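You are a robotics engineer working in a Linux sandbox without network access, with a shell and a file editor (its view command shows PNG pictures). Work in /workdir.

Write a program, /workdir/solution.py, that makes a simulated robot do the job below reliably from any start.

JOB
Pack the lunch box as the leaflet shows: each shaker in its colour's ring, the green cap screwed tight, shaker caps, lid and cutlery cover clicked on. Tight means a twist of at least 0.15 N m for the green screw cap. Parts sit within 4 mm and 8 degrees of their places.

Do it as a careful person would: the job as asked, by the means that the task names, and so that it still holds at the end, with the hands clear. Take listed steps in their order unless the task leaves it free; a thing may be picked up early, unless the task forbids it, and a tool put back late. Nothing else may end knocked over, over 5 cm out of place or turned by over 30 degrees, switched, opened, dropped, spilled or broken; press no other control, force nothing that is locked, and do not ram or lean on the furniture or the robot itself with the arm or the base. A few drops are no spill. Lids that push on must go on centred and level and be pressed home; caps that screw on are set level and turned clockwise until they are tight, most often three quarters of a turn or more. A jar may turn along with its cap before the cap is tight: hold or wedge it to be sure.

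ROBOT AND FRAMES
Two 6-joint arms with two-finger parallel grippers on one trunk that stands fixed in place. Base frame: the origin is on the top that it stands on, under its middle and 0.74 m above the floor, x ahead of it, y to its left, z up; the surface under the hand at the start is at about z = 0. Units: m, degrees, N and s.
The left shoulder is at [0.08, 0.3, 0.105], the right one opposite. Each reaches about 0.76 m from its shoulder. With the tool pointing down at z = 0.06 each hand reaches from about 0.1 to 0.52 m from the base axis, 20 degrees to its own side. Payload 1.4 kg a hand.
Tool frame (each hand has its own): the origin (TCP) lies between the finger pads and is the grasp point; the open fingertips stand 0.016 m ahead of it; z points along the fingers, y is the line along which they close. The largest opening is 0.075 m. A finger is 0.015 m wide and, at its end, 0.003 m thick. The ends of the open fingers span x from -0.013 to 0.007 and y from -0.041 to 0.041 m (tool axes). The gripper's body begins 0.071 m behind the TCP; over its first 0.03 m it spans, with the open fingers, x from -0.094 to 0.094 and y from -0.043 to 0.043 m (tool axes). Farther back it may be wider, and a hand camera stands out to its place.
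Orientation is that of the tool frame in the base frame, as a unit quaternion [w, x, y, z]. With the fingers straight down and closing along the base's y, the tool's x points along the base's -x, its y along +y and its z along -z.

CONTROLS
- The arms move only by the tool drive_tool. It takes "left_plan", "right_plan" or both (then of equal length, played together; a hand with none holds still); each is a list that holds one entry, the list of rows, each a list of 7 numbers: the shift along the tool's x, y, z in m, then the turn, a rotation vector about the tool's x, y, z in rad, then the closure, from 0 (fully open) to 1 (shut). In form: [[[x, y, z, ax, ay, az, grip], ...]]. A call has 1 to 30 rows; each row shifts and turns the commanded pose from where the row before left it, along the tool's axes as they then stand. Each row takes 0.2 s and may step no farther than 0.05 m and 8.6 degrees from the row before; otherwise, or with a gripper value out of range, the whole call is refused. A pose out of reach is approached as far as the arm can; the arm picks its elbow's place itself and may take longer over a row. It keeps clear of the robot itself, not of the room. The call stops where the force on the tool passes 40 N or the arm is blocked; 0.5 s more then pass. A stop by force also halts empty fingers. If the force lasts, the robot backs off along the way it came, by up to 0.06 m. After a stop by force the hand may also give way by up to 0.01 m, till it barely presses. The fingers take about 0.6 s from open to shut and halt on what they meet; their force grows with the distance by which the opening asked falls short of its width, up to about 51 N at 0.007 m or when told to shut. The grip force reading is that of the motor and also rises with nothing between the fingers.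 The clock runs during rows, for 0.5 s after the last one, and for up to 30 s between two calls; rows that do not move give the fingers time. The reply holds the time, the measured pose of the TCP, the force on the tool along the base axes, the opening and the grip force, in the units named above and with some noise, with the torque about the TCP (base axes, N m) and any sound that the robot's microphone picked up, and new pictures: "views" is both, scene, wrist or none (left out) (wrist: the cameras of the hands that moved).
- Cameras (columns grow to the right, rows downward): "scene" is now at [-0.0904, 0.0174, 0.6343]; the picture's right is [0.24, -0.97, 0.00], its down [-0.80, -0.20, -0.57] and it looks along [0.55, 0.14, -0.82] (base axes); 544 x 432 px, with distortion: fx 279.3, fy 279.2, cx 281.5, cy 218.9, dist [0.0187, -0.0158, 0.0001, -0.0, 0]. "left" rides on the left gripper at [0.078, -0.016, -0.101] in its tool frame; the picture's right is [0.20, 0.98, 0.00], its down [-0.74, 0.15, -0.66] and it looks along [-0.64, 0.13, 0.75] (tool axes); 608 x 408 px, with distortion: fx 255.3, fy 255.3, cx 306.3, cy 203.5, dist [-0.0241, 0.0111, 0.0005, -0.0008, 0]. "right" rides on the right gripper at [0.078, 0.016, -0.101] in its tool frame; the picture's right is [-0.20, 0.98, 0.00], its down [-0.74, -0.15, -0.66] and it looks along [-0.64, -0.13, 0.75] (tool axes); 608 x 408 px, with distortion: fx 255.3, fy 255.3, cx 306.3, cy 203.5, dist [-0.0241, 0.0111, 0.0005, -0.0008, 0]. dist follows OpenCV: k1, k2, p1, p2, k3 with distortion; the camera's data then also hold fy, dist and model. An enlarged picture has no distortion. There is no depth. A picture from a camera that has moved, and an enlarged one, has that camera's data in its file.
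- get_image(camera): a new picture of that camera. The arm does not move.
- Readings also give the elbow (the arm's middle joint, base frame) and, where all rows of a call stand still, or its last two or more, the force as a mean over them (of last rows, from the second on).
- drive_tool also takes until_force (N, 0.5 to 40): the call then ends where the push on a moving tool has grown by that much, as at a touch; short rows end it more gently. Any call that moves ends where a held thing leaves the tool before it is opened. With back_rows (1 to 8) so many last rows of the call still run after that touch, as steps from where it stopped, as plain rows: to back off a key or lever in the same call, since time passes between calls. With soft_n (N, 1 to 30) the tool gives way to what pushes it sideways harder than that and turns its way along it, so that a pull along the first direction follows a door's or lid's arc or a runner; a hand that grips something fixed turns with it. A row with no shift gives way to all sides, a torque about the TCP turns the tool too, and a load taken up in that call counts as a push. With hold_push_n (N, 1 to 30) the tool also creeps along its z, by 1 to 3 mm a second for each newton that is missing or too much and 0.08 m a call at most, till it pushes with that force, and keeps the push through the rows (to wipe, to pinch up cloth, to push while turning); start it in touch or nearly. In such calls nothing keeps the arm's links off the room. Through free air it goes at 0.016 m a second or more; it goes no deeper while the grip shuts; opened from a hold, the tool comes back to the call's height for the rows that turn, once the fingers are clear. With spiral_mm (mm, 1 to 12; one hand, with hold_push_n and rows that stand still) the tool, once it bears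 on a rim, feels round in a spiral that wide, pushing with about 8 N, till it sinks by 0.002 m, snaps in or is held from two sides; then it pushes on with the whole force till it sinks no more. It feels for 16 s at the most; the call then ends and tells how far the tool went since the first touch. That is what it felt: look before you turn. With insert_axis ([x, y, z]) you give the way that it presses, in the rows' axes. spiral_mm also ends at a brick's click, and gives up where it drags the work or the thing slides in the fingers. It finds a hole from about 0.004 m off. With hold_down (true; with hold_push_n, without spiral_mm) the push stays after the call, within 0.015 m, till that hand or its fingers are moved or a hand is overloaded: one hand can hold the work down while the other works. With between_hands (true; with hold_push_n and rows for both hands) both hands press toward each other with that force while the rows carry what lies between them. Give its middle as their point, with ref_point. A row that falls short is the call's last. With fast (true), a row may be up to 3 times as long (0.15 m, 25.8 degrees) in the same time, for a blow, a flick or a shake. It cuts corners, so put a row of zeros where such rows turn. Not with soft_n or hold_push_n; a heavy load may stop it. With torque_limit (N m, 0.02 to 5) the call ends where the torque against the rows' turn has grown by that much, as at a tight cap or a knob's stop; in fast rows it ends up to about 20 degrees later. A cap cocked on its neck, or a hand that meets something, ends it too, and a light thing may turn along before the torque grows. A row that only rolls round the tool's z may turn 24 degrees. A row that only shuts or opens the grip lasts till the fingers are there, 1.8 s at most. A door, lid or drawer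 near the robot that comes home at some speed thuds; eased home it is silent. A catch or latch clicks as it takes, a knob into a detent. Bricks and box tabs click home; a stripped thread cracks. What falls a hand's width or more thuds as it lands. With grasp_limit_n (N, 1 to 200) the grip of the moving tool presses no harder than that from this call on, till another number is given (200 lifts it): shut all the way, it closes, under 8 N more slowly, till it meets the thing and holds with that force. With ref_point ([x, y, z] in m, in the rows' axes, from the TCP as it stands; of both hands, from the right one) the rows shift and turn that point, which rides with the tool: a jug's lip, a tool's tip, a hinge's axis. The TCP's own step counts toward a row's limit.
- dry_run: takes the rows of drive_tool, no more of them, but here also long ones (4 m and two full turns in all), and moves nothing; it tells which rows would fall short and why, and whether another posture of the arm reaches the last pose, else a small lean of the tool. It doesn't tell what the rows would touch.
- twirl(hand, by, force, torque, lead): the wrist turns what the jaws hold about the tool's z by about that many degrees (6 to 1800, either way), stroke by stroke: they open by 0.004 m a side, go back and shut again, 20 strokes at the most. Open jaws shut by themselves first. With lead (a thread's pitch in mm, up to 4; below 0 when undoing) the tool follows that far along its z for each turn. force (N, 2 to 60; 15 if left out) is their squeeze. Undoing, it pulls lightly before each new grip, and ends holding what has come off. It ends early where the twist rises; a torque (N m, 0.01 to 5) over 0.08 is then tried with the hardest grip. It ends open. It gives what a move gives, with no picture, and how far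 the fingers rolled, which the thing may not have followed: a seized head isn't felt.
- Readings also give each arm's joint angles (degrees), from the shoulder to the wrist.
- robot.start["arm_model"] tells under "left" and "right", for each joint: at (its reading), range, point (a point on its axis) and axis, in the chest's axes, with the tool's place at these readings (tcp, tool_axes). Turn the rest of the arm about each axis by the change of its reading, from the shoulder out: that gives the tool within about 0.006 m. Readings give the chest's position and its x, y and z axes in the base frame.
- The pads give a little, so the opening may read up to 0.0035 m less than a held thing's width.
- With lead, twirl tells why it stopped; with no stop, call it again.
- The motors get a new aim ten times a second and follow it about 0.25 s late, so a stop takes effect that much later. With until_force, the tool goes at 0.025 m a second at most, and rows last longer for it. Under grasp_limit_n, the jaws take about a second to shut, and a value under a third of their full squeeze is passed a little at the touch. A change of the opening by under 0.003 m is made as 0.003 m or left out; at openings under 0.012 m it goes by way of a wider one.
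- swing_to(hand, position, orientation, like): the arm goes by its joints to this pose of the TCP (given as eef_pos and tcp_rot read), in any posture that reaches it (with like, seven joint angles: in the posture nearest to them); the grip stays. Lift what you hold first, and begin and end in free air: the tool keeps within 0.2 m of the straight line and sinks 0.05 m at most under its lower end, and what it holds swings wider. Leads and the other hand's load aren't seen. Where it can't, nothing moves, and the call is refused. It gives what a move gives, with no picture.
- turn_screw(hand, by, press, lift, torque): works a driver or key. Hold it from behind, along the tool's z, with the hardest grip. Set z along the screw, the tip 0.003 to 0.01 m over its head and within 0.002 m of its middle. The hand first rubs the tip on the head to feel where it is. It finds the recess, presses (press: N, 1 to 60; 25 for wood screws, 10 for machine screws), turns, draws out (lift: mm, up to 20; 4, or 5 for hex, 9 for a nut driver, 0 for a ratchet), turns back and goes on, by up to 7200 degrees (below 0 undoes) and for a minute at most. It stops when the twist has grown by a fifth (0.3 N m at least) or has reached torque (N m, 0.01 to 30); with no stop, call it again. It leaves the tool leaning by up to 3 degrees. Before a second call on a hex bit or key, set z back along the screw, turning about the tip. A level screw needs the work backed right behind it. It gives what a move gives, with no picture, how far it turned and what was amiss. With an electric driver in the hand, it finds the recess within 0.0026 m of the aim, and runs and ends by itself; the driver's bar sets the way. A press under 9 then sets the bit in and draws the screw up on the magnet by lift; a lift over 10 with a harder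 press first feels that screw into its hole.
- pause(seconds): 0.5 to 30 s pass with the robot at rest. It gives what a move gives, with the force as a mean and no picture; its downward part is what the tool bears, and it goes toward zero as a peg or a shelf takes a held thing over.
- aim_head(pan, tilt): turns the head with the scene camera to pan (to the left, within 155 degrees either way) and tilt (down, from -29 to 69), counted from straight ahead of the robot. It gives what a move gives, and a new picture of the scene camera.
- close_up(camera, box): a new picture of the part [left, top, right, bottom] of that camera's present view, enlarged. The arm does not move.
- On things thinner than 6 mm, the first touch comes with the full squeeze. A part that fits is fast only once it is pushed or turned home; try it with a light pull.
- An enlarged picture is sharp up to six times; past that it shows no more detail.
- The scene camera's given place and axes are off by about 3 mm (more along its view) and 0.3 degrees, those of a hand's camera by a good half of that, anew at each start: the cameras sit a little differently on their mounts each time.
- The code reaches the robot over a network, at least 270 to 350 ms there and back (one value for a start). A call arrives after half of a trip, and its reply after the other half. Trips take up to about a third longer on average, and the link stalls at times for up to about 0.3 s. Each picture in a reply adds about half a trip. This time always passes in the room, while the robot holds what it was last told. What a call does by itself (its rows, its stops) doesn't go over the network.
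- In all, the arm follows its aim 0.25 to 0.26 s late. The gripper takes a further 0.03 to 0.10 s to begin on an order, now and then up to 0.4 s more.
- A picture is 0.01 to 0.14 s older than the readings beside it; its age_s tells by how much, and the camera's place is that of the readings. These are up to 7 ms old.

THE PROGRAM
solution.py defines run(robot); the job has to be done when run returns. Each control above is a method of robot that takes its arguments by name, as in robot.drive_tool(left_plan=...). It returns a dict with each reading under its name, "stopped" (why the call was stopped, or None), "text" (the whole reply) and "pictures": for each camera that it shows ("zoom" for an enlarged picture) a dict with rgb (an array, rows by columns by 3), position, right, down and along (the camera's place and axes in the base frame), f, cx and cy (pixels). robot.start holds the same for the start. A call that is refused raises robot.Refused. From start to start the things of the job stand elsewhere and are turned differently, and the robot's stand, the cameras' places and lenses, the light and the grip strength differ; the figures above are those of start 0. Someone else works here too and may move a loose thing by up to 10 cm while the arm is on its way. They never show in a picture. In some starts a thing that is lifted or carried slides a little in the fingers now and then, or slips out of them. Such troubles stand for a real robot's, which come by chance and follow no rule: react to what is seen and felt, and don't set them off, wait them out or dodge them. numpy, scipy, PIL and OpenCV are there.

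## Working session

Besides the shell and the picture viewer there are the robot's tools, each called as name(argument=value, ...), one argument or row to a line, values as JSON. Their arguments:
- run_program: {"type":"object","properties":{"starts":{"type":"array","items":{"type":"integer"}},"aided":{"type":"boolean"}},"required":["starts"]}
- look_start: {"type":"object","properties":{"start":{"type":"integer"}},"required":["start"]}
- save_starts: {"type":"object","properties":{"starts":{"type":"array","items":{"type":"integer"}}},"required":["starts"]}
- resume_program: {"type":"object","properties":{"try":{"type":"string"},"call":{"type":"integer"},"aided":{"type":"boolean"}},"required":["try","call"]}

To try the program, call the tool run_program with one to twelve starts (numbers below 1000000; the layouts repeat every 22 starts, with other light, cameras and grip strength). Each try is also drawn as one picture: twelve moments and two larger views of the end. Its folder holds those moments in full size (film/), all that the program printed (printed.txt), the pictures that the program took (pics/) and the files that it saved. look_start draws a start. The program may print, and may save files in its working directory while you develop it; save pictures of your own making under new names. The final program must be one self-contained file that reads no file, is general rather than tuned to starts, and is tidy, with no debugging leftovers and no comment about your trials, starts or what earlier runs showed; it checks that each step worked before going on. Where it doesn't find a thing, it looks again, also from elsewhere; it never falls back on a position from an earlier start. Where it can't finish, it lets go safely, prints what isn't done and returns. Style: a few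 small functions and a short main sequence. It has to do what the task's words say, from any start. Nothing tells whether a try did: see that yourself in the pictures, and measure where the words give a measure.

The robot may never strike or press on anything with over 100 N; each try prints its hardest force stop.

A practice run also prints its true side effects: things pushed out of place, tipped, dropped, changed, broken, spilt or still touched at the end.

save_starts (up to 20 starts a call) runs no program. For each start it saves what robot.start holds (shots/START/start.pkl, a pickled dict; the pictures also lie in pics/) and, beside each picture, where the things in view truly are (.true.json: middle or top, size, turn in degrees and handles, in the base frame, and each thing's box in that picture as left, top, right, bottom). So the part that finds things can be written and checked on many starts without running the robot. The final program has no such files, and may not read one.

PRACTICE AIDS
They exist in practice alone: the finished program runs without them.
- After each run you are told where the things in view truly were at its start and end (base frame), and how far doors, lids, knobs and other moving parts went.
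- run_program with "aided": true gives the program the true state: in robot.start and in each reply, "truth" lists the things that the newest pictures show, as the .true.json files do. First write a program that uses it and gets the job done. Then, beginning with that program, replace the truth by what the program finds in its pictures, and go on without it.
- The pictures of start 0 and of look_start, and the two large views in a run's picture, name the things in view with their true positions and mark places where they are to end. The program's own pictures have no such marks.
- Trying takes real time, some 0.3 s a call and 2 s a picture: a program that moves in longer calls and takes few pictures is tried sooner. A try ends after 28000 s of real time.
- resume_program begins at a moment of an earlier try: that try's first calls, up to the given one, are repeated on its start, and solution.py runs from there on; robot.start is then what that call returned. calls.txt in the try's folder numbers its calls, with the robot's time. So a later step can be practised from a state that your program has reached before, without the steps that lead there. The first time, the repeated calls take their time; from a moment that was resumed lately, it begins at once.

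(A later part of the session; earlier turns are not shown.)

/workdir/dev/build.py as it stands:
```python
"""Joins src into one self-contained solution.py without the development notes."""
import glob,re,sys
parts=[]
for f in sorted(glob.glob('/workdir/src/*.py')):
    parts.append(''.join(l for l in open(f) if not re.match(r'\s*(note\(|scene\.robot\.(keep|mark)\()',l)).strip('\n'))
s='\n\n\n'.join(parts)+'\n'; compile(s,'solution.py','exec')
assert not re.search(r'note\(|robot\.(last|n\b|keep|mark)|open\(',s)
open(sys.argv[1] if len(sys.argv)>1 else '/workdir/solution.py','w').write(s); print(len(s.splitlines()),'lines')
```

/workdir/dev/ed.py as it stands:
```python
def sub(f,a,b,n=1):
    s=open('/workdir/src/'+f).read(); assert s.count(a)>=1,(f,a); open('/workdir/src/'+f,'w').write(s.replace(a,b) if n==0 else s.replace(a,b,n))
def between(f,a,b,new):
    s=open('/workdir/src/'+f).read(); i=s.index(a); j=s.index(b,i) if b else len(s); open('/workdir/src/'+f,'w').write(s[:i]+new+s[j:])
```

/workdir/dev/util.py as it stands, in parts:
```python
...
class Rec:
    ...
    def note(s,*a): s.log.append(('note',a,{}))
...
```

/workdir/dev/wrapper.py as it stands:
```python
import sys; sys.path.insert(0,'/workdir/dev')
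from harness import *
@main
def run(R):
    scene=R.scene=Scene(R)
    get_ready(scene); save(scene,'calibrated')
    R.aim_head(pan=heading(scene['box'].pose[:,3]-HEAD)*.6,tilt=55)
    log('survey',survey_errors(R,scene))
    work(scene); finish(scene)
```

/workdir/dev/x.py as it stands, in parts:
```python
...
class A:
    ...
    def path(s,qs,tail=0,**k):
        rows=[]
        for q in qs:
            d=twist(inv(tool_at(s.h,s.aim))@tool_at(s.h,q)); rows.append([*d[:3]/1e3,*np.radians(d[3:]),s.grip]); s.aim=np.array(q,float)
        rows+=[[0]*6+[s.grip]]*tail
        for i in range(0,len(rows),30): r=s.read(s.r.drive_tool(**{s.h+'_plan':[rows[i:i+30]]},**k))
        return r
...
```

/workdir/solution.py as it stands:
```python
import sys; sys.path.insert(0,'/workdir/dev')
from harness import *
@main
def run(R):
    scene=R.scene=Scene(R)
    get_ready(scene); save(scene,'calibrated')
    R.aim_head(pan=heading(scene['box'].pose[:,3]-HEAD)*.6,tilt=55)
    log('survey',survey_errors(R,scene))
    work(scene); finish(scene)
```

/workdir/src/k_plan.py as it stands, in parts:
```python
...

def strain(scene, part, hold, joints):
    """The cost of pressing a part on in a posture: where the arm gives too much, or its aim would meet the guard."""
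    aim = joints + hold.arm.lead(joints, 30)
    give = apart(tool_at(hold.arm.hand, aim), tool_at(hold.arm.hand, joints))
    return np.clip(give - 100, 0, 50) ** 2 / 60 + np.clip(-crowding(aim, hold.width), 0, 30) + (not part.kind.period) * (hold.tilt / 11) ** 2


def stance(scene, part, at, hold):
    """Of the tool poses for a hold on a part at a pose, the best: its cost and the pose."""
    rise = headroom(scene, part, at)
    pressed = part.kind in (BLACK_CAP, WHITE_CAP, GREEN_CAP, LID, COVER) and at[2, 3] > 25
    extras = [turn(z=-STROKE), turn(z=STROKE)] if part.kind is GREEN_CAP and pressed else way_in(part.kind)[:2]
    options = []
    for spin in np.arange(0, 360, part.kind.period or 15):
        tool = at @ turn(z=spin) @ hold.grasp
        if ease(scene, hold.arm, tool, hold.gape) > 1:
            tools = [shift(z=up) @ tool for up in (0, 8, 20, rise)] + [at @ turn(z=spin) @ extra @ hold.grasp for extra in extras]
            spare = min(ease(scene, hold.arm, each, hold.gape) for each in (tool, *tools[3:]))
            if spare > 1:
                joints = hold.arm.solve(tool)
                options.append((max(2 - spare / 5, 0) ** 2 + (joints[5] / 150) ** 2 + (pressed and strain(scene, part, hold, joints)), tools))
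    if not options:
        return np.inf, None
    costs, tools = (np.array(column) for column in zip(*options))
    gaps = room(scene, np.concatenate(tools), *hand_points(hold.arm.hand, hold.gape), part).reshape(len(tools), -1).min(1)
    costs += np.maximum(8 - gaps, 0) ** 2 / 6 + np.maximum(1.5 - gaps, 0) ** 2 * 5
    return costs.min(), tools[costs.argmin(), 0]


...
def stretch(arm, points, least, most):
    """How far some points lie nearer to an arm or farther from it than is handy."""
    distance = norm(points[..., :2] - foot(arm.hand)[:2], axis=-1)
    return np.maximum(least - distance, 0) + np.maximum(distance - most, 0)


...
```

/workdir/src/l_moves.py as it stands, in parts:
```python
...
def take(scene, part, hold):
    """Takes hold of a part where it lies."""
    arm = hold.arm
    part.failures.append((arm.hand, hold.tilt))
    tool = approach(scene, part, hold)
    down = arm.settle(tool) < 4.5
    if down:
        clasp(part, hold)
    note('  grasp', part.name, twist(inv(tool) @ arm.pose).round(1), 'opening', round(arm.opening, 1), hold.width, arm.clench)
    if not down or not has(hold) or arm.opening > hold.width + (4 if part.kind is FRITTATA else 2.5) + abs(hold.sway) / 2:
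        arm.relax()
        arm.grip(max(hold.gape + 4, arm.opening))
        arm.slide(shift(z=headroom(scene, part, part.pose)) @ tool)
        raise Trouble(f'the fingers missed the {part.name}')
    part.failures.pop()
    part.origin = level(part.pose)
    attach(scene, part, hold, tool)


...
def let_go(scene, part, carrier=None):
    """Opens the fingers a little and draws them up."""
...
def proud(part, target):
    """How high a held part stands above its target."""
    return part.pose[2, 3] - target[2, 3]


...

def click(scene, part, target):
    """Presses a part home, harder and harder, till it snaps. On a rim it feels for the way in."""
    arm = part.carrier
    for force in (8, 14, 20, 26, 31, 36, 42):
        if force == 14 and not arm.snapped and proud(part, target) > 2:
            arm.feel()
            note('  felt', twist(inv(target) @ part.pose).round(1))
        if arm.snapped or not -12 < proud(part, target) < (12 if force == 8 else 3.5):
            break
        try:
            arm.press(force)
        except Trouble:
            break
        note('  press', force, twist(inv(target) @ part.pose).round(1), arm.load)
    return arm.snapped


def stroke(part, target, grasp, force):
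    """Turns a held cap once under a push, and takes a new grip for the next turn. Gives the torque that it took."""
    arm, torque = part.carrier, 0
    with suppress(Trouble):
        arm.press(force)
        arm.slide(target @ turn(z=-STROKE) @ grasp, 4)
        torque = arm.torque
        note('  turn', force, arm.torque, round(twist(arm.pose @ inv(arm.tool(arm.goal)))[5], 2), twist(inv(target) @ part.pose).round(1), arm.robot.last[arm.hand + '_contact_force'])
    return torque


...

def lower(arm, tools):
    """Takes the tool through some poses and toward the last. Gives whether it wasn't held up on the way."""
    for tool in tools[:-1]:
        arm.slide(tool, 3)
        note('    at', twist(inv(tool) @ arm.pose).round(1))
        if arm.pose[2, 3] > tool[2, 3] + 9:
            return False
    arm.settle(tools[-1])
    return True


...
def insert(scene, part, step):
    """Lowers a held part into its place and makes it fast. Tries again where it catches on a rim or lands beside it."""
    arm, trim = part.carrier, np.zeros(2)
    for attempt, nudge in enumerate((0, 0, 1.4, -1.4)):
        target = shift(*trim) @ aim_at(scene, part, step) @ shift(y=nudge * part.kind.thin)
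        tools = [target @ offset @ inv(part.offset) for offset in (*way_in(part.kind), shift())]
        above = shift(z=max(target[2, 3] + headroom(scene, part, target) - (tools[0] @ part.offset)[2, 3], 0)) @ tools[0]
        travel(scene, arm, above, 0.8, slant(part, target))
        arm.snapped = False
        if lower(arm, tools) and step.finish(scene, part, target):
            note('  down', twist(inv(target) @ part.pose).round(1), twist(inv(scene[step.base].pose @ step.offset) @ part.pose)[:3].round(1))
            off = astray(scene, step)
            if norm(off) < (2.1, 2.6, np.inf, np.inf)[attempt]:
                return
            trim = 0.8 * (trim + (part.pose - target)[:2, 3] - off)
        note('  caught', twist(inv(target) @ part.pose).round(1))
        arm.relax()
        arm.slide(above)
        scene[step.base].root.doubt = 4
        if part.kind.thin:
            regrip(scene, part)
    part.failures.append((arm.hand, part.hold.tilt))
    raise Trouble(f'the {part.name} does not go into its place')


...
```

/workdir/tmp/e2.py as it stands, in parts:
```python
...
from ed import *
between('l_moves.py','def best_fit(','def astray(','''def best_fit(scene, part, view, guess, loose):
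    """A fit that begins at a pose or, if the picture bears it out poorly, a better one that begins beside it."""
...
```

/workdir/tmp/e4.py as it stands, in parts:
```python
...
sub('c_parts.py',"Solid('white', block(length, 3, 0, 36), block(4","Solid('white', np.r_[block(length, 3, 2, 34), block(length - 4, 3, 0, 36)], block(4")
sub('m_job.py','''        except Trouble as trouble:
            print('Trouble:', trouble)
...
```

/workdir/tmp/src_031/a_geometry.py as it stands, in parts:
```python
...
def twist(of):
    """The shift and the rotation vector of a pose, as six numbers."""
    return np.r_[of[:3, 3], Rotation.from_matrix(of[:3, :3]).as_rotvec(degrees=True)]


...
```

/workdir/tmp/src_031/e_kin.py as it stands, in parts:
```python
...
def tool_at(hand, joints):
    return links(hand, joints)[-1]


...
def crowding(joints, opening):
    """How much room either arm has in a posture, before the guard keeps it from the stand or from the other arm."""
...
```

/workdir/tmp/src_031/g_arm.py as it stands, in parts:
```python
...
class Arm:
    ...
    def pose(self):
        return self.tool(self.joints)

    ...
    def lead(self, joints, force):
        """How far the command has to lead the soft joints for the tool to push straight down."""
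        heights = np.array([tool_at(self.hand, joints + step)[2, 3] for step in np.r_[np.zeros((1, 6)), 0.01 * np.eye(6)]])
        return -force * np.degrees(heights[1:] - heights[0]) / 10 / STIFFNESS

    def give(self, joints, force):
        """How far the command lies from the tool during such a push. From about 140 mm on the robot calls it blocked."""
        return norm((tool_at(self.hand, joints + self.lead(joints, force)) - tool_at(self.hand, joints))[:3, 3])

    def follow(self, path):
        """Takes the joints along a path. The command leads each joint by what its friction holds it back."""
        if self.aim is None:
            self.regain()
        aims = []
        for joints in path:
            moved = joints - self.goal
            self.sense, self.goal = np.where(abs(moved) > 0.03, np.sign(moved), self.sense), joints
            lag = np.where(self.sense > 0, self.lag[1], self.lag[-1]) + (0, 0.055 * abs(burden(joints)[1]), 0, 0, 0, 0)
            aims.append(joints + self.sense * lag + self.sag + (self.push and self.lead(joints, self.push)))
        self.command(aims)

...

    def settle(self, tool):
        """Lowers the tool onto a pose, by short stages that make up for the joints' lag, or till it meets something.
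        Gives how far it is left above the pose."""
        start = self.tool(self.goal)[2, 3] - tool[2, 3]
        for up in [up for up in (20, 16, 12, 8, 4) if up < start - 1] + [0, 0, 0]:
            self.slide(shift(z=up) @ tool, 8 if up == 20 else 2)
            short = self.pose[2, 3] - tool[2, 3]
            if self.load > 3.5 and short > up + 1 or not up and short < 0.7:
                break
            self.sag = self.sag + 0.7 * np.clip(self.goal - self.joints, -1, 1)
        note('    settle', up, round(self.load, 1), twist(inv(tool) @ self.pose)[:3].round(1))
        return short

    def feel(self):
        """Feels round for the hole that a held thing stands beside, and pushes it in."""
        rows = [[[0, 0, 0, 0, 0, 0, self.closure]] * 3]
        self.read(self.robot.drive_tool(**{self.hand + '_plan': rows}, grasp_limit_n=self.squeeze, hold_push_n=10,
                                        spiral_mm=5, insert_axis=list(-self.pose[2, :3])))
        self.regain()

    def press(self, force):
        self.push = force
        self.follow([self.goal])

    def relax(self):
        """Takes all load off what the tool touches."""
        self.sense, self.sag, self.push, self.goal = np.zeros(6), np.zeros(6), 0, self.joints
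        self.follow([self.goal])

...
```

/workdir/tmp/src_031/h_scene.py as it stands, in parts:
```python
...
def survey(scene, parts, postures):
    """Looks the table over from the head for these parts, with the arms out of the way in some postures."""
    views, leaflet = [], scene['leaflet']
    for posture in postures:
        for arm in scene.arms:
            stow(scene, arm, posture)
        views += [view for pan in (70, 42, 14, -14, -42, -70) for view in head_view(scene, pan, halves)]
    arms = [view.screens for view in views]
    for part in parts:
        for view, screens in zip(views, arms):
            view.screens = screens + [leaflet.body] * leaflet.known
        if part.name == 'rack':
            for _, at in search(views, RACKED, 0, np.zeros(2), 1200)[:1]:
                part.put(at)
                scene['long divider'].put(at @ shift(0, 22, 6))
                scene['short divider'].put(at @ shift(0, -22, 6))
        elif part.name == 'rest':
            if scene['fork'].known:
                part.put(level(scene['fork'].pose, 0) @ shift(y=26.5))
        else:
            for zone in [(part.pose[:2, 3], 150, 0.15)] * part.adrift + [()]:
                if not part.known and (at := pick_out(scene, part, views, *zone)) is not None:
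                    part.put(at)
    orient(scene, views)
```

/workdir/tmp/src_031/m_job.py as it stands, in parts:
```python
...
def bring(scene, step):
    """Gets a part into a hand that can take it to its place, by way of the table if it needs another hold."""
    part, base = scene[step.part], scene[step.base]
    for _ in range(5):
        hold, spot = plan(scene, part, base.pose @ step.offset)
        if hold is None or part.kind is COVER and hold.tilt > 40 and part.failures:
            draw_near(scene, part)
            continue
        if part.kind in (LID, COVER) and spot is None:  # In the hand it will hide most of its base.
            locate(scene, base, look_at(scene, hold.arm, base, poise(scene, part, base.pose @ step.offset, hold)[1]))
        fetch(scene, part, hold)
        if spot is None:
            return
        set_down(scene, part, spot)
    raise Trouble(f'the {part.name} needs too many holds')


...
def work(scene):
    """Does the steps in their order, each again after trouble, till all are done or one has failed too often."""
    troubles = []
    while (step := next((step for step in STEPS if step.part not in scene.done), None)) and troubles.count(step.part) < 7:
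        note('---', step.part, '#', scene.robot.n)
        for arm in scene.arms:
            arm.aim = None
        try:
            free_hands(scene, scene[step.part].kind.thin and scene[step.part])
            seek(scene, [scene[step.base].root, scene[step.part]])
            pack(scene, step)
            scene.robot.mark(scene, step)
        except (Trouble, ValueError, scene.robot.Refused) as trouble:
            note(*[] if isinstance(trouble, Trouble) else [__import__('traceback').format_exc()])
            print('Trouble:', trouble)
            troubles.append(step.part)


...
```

```bash
cd /workdir; cat > tmp/e1.py <<'E'
import sys; sys.path.insert(0,'dev')
from ed import *
between('g_arm.py','    def give(','    def follow(','')
between('k_plan.py','def strain(','def stance(','''def strain(part, hold, joints):
    """The cost of pressing a part on in a posture. The robot stops where the command leads the tool by about 140 mm,
    or where the command meets its guard."""
    hand, aim = hold.arm.hand, joints + hold.arm.lead(joints, 30)
    give = norm((tool_at(hand, aim) - tool_at(hand, joints))[:3, 3])
    return np.clip(give - 100, 0, 50) ** 2 / 60 + np.clip(5 - crowding(aim, hold.width), 0, 30) + (not part.kind.period) * (hold.tilt / 11) ** 2


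''')
sub('k_plan.py','strain(scene, part,','strain(part,')
sub('g_arm.py','def settle(self, tool):','def settle(self, tool, soft=False):')
sub('g_arm.py','self.load > 3.5 and','self.load > (3.5 if soft else 4.5) and')
sub('l_moves.py','down = arm.settle(tool) < 4.5','down = arm.settle(tool, part.kind.soft) < 4.5')
sub('l_moves.py','''    arm.settle(tool)
    let_go(scene, part)''','''    arm.settle(tool, part.kind.soft)
    let_go(scene, part)''')
sub('l_moves.py','def lower(arm, tools):','def lower(part, tools):')
sub('l_moves.py','''    """Takes the tool through some poses and toward the last. Gives whether it wasn't held up on the way."""
''','''    """Takes the tool that holds a part through some poses and toward the last. Gives whether it wasn't held up on the way."""
    arm = part.carrier
''')
sub('l_moves.py','arm.settle(tools[-1])','arm.settle(tools[-1], part.kind.soft)')
sub('l_moves.py','if lower(arm, tools)','if lower(part, tools)')
between('l_moves.py','def click(','def stroke(','''def push_home(part, target):
    """Presses a part harder and harder, unless it stands on a rim. Gives whether it has snapped."""
    arm = part.carrier
    with suppress(Trouble):
        for force in (8, 14, 20, 26, 31, 36, 42):
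            if arm.snapped or not -12 < proud(part, target) < (12 if force == 8 else 4.5):
                break
            arm.press(force)
            note('  press', force, twist(inv(target) @ part.pose).round(1), arm.load)
    return arm.snapped


def click(scene, part, target):
    """Presses a part on till it snaps. If it doesn't, the hand feels for the way in and presses again."""
    if not push_home(part, target):
        part.carrier.relax()
        if proud(part, target) < 12:
            part.carrier.feel()
            note('  felt', twist(inv(target) @ part.pose).round(1))
    return push_home(part, target)


''')
sub('m_job.py','''        if hold is None or part.kind is COVER and hold.tilt > 40 and part.failures:''','''        if hold is None or part.kind is COVER and part.failures and stretch(hold.arm, part.pose[:, 3], 0, 480):''')
sub('m_job.py','troubles.count(step.part) < 7','troubles.count(step.part) < 10')
E
python3 tmp/e1.py; sed -i 's/if slack(np.array(path)).min()<-1.5: out.append(.*$/if min(slack(j) for j in path)<-1.5: out.append("!range")/' tmp/dry.py; ls tmp/layout*.pkl; (python3 tmp/dry.py 66 94 97 100 102 > tmp/d1.txt 2>&1 &); python3 tmp/dry.py 82 95 96 105 106 > tmp/d2.txt 2>&1; sleep 20; cat tmp/d1.txt tmp/d2.txt
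```

```text
tmp/layout1.pkl
tmp/layout12.pkl
tmp/layout13.pkl
tmp/layout14.pkl
tmp/layout16.pkl
tmp/layout18.pkl
tmp/layout2.pkl
tmp/layout3.pkl
tmp/layout5.pkl
tmp/layout6.pkl
tmp/layout7.pkl
tmp/layout9.pkl
66 [305. 252. -97.] 29s 552 calls | longD 2 l12.0 | shortD 6 l24.0 | F1 4 l0.0 | F2 14 r-12.0* | F2 4 l0.0 | ice pack 12 r0.0* | ice pack 4 l0.0 | T1 17 r35.0* | T1 1 l0.0 | T2 7 r35.0 | T3 4 l0.0 | pepper 2 l0.0 | salt 0 l0.0 | pot 2 l0.0 | black cap 8 l24.0 | white cap 0 l0.0 | green cap 1 l0.0 | lid 0 l0.0 | spoon 19 l0.0 | fork 18 l0.0 | cover 19 l45.0* | cover 0 l0.0
94 [251. 362. 131.] 17s 493 calls !!room [-12. -24.  -0.   0.  -0. -20.] [40.  0.] left 0 | longD 3 l0.0 | shortD 8 l0.0 | F1 4 l0.0 | F2 10 l24.0 | ice pack 4 l0.0 | T1 21 l45.13 | T2 1 l0.0 | T3 2 l0.0 | pepper 2 l0.0 | salt 2 l0.0 | pot 2 l0.0 | black cap 9 l24.0 | white cap 0 l0.0 | green cap 1 l0.0 | lid 1 l12.0 | spoon 23 l24.0 | fork 19 l12.0 | cover 18 l45.0* | cover 0 l0.0
97 [305. 270. -91.] 25s 502 calls | longD 2 l12.0 | shortD 6 l24.0 | F1 4 l12.0 | F2 4 l0.0 | ice pack 6 l12.0 | T1 1 l0.0 | T2 3 l-12.0 | T3 1 l0.0 | pepper 19 l45.0* | pepper 2 l0.0 | salt 0 l0.0 | pot 2 l0.0 | black cap 9 r0.0* | black cap 1 l0.0 | white cap 0 l0.0 | green cap 1 l0.0 | lid 0 l0.0 | spoon 19 l0.0 | fork 19 l0.0 | cover 3 l24.0
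100 [243. 377.  -9.] 21s 493 calls !!room [ 24.  36.   0.   0.   0. -40.] [79.  0.] left 0 | longD 2 l12.0 | shortD 5 l24.0 | F1 4 l0.0 | F2 4 l0.0 | ice pack 4 l0.0 | T1 3 l-12.0 | T2 12 l35.13 | T3 2 l0.0 | pepper 3 l0.0 | salt 0 l0.0 | pot 2 l0.0 | black cap 3 l-12.0 | white cap 0 l0.0 | green cap 8 l24.0 | lid 0 l0.0 | spoon 53 l35.0* | spoon 30 l12.0 | fork 19 l0.0 | cover 1 l12.0
102 [ 257.  389. -171.] 20s 482 calls !!room [-24. -24.  -0.   0.  -0. -50.] [75.  0.] left 0 | longD 2 l12.0 | shortD 6 l24.0 | F1 5 l12.0 | F2 5 l12.0 | ice pack 4 l0.0 | T1 1 l0.0 | T2 8 l35.0 | T3 1 l0.0 | pepper 10 l35.0 | salt 0 l0.0 | pot 2 l0.0 | black cap 1 l0.0 | white cap 0 l0.0 | green cap 1 l0.0 | lid 1 l12.0 | spoon 19 l12.0 | fork 19 l12.0 !!draw 17.674914372667672 [-28.  46.  58.  49.  92. -85.] [532. 611.  58.] [-109.  -16.] | cover 3 l24.0
82 [199. 521. -90.] 18s 467 calls | longD 2 l12.0 | shortD 5 l24.0 | F1 4 l12.0 | F2 4 l0.0 | ice pack 4 l0.0 | T1 1 l0.0 | T2 6 l0.13 | T3 3 l0.0 | pepper 2 l0.0 | salt 0 l0.0 | pot 3 l12.0 | black cap 0 l0.0 | white cap 0 l0.0 | green cap 2 l0.0 | lid 3 l24.0 | spoon 22 l24.0 | fork 19 l12.0 !!draw 4.5 [-60.  61.  42.  30.  87.  87.] [439. 857.  55.] [-62. -91.] | cover 9 l35.0
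95 [307. 132. -91.] 20s 480 calls | longD 2 l12.0 | shortD 5 l24.0 | F1 4 l0.0 | F2 5 l12.0 | ice pack 6 l12.0 | T1 0 r0.0 | T2 7 r35.0 | T3 8 r12.0 | pepper 8 r12.0 | salt 1 r12.0 | pot 2 l0.0 | black cap 1 l0.0 | white cap 0 l0.0 | green cap 1 l0.0 | lid 0 l0.0 | spoon 18 l0.0 | fork 18 l0.0 | cover 14 l35.0* | cover 0 l0.0
96 [318.  59. -90.] 21s 484 calls | longD 3 l12.0 | shortD 5 l24.0 | F1 9 r24.0 | F2 4 r12.0 | ice pack 16 r0.14* | ice pack 4 l0.0 | T1 1 r0.0 | T2 4 r24.0 | T3 1 r0.0 | pepper 2 r0.0 | salt 0 r0.0 | pot 2 l0.0 | black cap 0 r0.0 | white cap 0 r0.0 | green cap 3 r12.0 | lid 0 l0.0 | spoon 19 l0.0 | fork 19 l0.0 | cover 1 l12.0
105 [300. 303. -88.] 21s 480 calls | longD 2 l12.0 | shortD 6 l12.0 | F1 15 l35.0 | F2 4 l0.0 | ice pack 4 l0.0 | T1 1 l0.0 | T2 2 l12.0 | T3 4 l12.0 | pepper 2 l0.0 | salt 0 l0.0 | pot 2 l0.0 | black cap 1 l0.0 | white cap 17 r45.0* | white cap 0 l0.0 | green cap 4 l0.0 | lid 0 l0.0 | spoon 19 l12.0 | fork 19 l0.0 | cover 5 l24.0
106 [298. 186. -92.] 28s 517 calls | longD 2 l12.0 | shortD 5 l24.0 | F1 4 l0.0 | F2 12 r0.0* | F2 4 l0.0 | ice pack 4 l0.0 | T1 1 r12.0 | T2 4 r24.0 | T3 3 r12.0 | pepper 5 r12.0 | salt 0 l0.0 | pot 4 l24.0 | black cap 1 l0.0 | white cap 8 r0.0* | white cap 0 l0.0 | green cap 8 l-12.0 | lid 0 l0.0 | spoon 19 l0.0 | fork 19 l0.0 !!draw 2.5 [-28.  58.  32.  63.  90.   0.] [548. 564.  58.] [-97. -52.] | cover 3 l24.0
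```

```bash
cd /workdir; grep -H "Trouble" runs/02[5-9]*/log.txt runs/03*/log.txt | sed 's/runs\///; s/\/log.txt:Trouble://' | grep -v "cannot get\|does not go" | sort | uniq -c | cut -c1-150; ls -d runs/*start* | wc -l; grep -H "left the tool" runs/02[5-9]*/log.txt runs/03*/log.txt | cut -c1-150 | head -20
```

```text
      1 027_start101 not found: ice pack
      1 027_start101 the fingers missed the ice pack
      2 027_start101 the ice pack does not sit right
      1 027_start101 the ice pack has slipped out
      1 027_start34 the fingers missed the frittata 2
      1 027_start36 the cover has slipped in the fingers
      1 027_start39 the frittata 1 does not sit right
      1 027_start55 the box is not where it was
      5 027_start55 the frittata 1 does not sit right
      5 028_start66 not found: pot
      1 028_start66 the pot does not sit right
      1 028_start66 the pot is not where it was
      1 028_start70 the right arm was stopped: stopped in row 9 (right hand): the held thing left the tool; the commanded pose is now the measured one
      1 028_start71 the left arm was stopped: stopped in row 1 (left hand): the force on the tool passed its limit at 40 N (the readings are from afte
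      1 028_start71 the left arm was stopped: stopped in row 6 (left hand): the held thing left the tool; the commanded pose is now the measured one
      1 028_start76 the frittata 1 does not sit right
      1 028_start76 the frittata 1 has slipped out
      1 028_start81 the cover is not where it was
      7 028_start82 the white cap is not where it was
      1 031_start100 the box is not where it was
      1 031_start100 the left arm was stopped: stopped in row 5 (left hand): the held thing left the tool; the commanded pose is now the measured one
      1 031_start82 the white cap is not where it was
113
runs/025_start15/log.txt:#191 STOP stopped in row 3 (right hand): the held thing left the tool; the commanded pose is now the measured one
runs/025_start15/log.txt:TROUBLE the right arm was stopped: stopped in row 3 (right hand): the held thing left the tool; the commanded pose is now the
runs/025_start15/log.txt:#328 STOP stopped in row 3 (left hand): the held thing left the tool; the commanded pose is now the measured one
runs/025_start15/log.txt:TROUBLE the left arm was stopped: stopped in row 3 (left hand): the held thing left the tool; the commanded pose is now the m
runs/025_start15/log.txt:#339 STOP stopped in row 3 (left hand): the held thing left the tool; the commanded pose is now the measured one
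runs/025_start15/log.txt:TROUBLE the left arm was stopped: stopped in row 3 (left hand): the held thing left the tool; the commanded pose is now the m
runs/025_start17/log.txt:#275 STOP stopped in row 3 (left hand): the held thing left the tool; the commanded pose is now the measured one
runs/025_start17/log.txt:TROUBLE the left arm was stopped: stopped in row 3 (left hand): the held thing left the tool; the commanded pose is now the m
runs/025_start17/log.txt:#283 STOP stopped in row 3 (left hand): the held thing left the tool; the commanded pose is now the measured one
runs/025_start17/log.txt:TROUBLE the left arm was stopped: stopped in row 3 (left hand): the held thing left the tool; the commanded pose is now the m
runs/025_start19/log.txt:#150 STOP stopped in row 3 (right hand): the held thing left the tool; the commanded pose is now the measured one
runs/025_start19/log.txt:TROUBLE the right arm was stopped: stopped in row 3 (right hand): the held thing left the tool; the commanded pose is now the
runs/025_start51/log.txt:#179 STOP stopped in row 5 (left hand): the held thing left the tool; the commanded pose is now the measured one
runs/025_start51/log.txt:TROUBLE the left arm was stopped: stopped in row 5 (left hand): the held thing left the tool; the commanded pose is now the m
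runs/025_start51/log.txt:#198 STOP stopped in row 4 (left hand): the held thing left the tool; the commanded pose is now the measured one
runs/025_start51/log.txt:TROUBLE the left arm was stopped: stopped in row 4 (left hand): the held thing left the tool; the commanded pose is now the m
runs/025_start51/log.txt:#219 STOP stopped in row 4 (left hand): the held thing left the tool; the commanded pose is now the measured one
runs/025_start51/log.txt:TROUBLE the left arm was stopped: stopped in row 4 (left hand): the held thing left the tool; the commanded pose is now the m
runs/025_start52/log.txt:#758 STOP stopped in row 3 (right hand): the held thing left the tool; the commanded pose is now the measured one
runs/025_start52/log.txt:TROUBLE the right arm was stopped: stopped in row 3 (right hand): the held thing left the tool; the commanded pose is now the
```

```bash
cd /workdir; python3 dev/build.py; python3 -m pyflakes solution.py 2>/dev/null | head; sed -n 1,30p solution.py
```

```text
2006 lines
"""Packs the lunch box as its leaflet shows. Lengths are in mm, angles in degrees; a pose is a 4 x 4 matrix."""
from collections import namedtuple
from contextlib import suppress
from copy import copy
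from functools import cached_property, lru_cache
from itertools import product

import cv2
import numpy as np
from numpy.linalg import inv, norm
from scipy.optimize import least_squares
from scipy.spatial import ConvexHull
from scipy.spatial.distance import cdist
from scipy.spatial.transform import Rotation

cv2.setNumThreads(1)


# ---------------------------------------------------------------- poses

def pose(shift=(0, 0, 0), turn=(0, 0, 0)):
    """The pose with this shift and this rotation vector."""
    result = np.eye(4)
    result[:3, :3] = cv2.Rodrigues(np.radians(np.asarray(turn, float)))[0]
    result[:3, 3] = shift
    return result


def shift(x=0.0, y=0.0, z=0.0):
    return pose((x, y, z))
```

run_program(
  starts=[124],
)

```text
start 124: the program ran to its end; ended at 1938 s after 919 calls; force stops 0; side effects: none; picture: runs/032_start124/film.png
truly, at the start (base frame, m): lunch box middle [0.251, 0.389, 0.021], turned -170.0 degrees; long divider middle [0.476, 0.361, 0.024], turned -92.0 degrees; short divider middle [0.432, 0.363, 0.024], turned -92.0 degrees; ice pack middle [0.244, 0.103, 0.018], turned -14.0 degrees; frittata square middle [0.161, 0.193, 0.015], turned -117.0 degrees; frittata square middle [0.422, 0.028, 0.019], turned 175.0 degrees; orange tomato middle [0.584, 0.02, 0.012], turned 90.0 degrees; orange tomato middle [0.291, -0.035, 0.012], turned 178.0 degrees; orange tomato middle [0.442, 0.134, 0.012], turned 8.0 degrees; dressing pot middle [0.075, 0.143, 0.022], turned -81.0 degrees; salt shaker middle [0.251, 0.027, 0.022], turned 155.0 degrees; pepper shaker middle [0.501, -0.02, 0.022], turned 151.0 degrees; travel fork middle [0.395, 0.579, 0.016], turned -98.0 degrees; travel spoon middle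 [0.448, 0.572, 0.016], turned -98.0 degrees; green screw cap middle [0.343, 0.241, 0.008], turned 146.0 degrees; white shaker cap middle [0.255, 0.206, 0.006], turned -10.0 degrees
truly, at the end (base frame, m): lunch box middle [0.273, 0.415, 0.021], turned 139.0 degrees; travel fork middle [0.281, 0.425, 0.063], turned 139.0 degrees; travel spoon middle [0.264, 0.405, 0.063], turned 139.0 degrees; lunch box lid middle [0.273, 0.415, 0.054], turned 140.0 degrees; cutlery cover middle [0.273, 0.415, 0.077], turned 140.0 degrees; cutlery rest middle [0.422, 0.578, 0.006], turned -98.0 degrees
Trouble: the frittata 2 is not where it was
Trouble: the cover has slipped in the fingers
The lunch box is packed.
```

View /workdir/runs/032_start124/film.png

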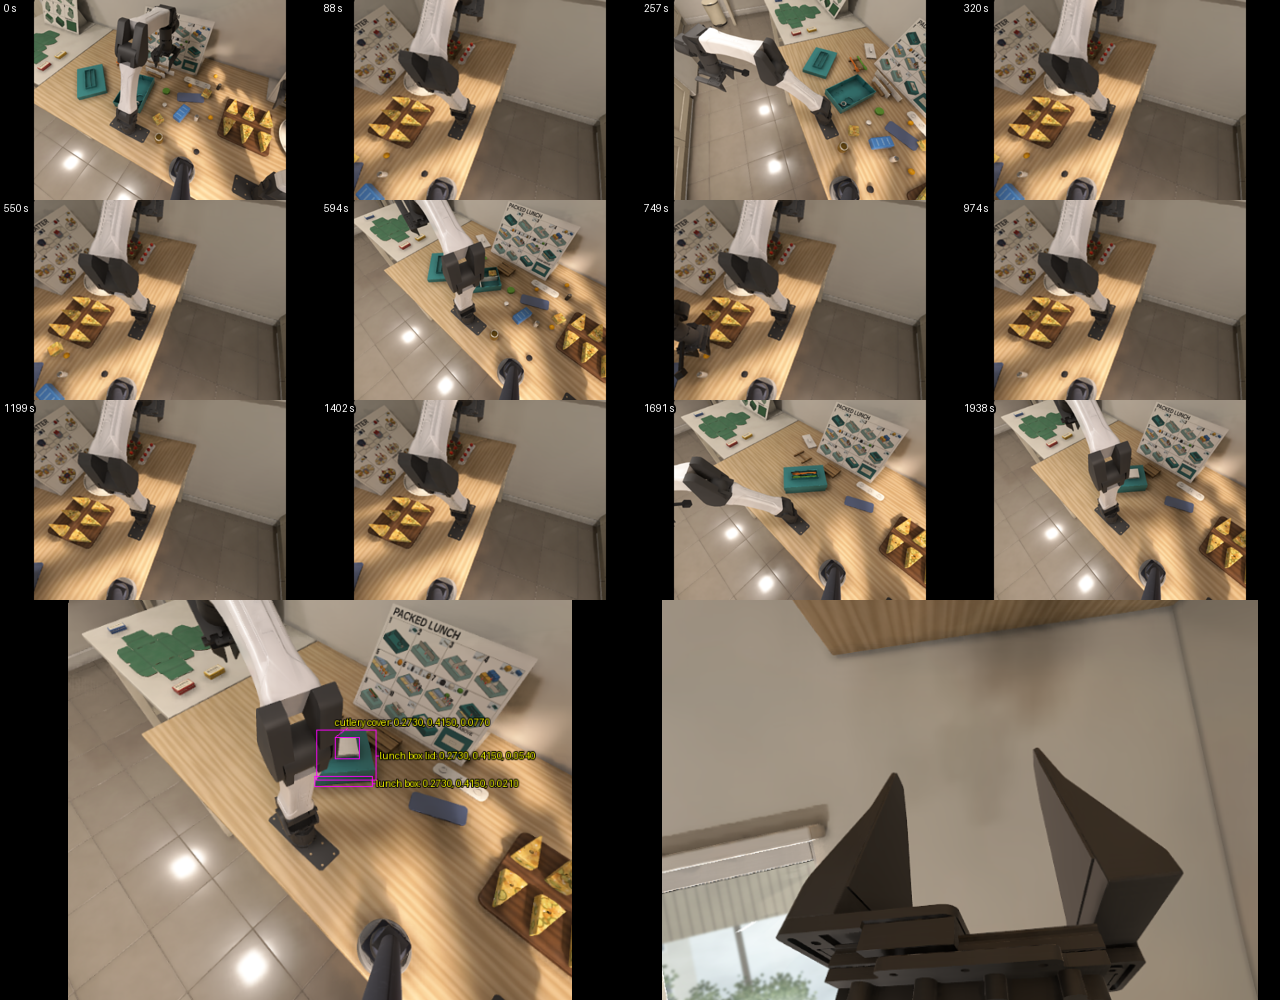

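```bash
cd /workdir; cp solution.py tmp/solution_032.py; cp dev/wrapper.py solution.py; ls runs/032_start124 runs/032_start124/film; ls runs/032_start124/pics | wc -l; du -sh runs/032_start124; tail -5 runs/032_start124/calls.txt
```

```text
runs/032_start124:
calls.txt
film
film.png
pics
printed.txt
solution.py

runs/032_start124/film:
00_0s.png
01_88s.png
02_257s.png
03_320s.png
04_550s.png
05_594s.png
06_749s.png
07_974s.png
08_1199s.png
09_1402s.png
10_1691s.png
11_1938s.png
452
80M	runs/032_start124
915 1926.8 s drive_tool
916 1928.4 s drive_tool
917 1930.0 s drive_tool
918 1932.0 s drive_tool
919 1937.5 s drive_tool
```

```bash
cd /workdir; sed -i 's/for pan in (70, 42, 14, -14, -42, -70)/for pan in (-70, -42, -14, 70, 42, 14)/' src/h_scene.py; grep -n "for pan in" src/h_scene.py; cat solution.py
```

```text
130:        views += [view for pan in (-70, -42, -14, 70, 42, 14) for view in head_view(scene, pan, halves)]
import sys; sys.path.insert(0,'/workdir/dev')
from harness import *
@main
def run(R):
    scene=R.scene=Scene(R)
    get_ready(scene); save(scene,'calibrated')
    R.aim_head(pan=heading(scene['box'].pose[:,3]-HEAD)*.6,tilt=55)
    log('survey',survey_errors(R,scene))
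    work(scene); finish(scene)
```

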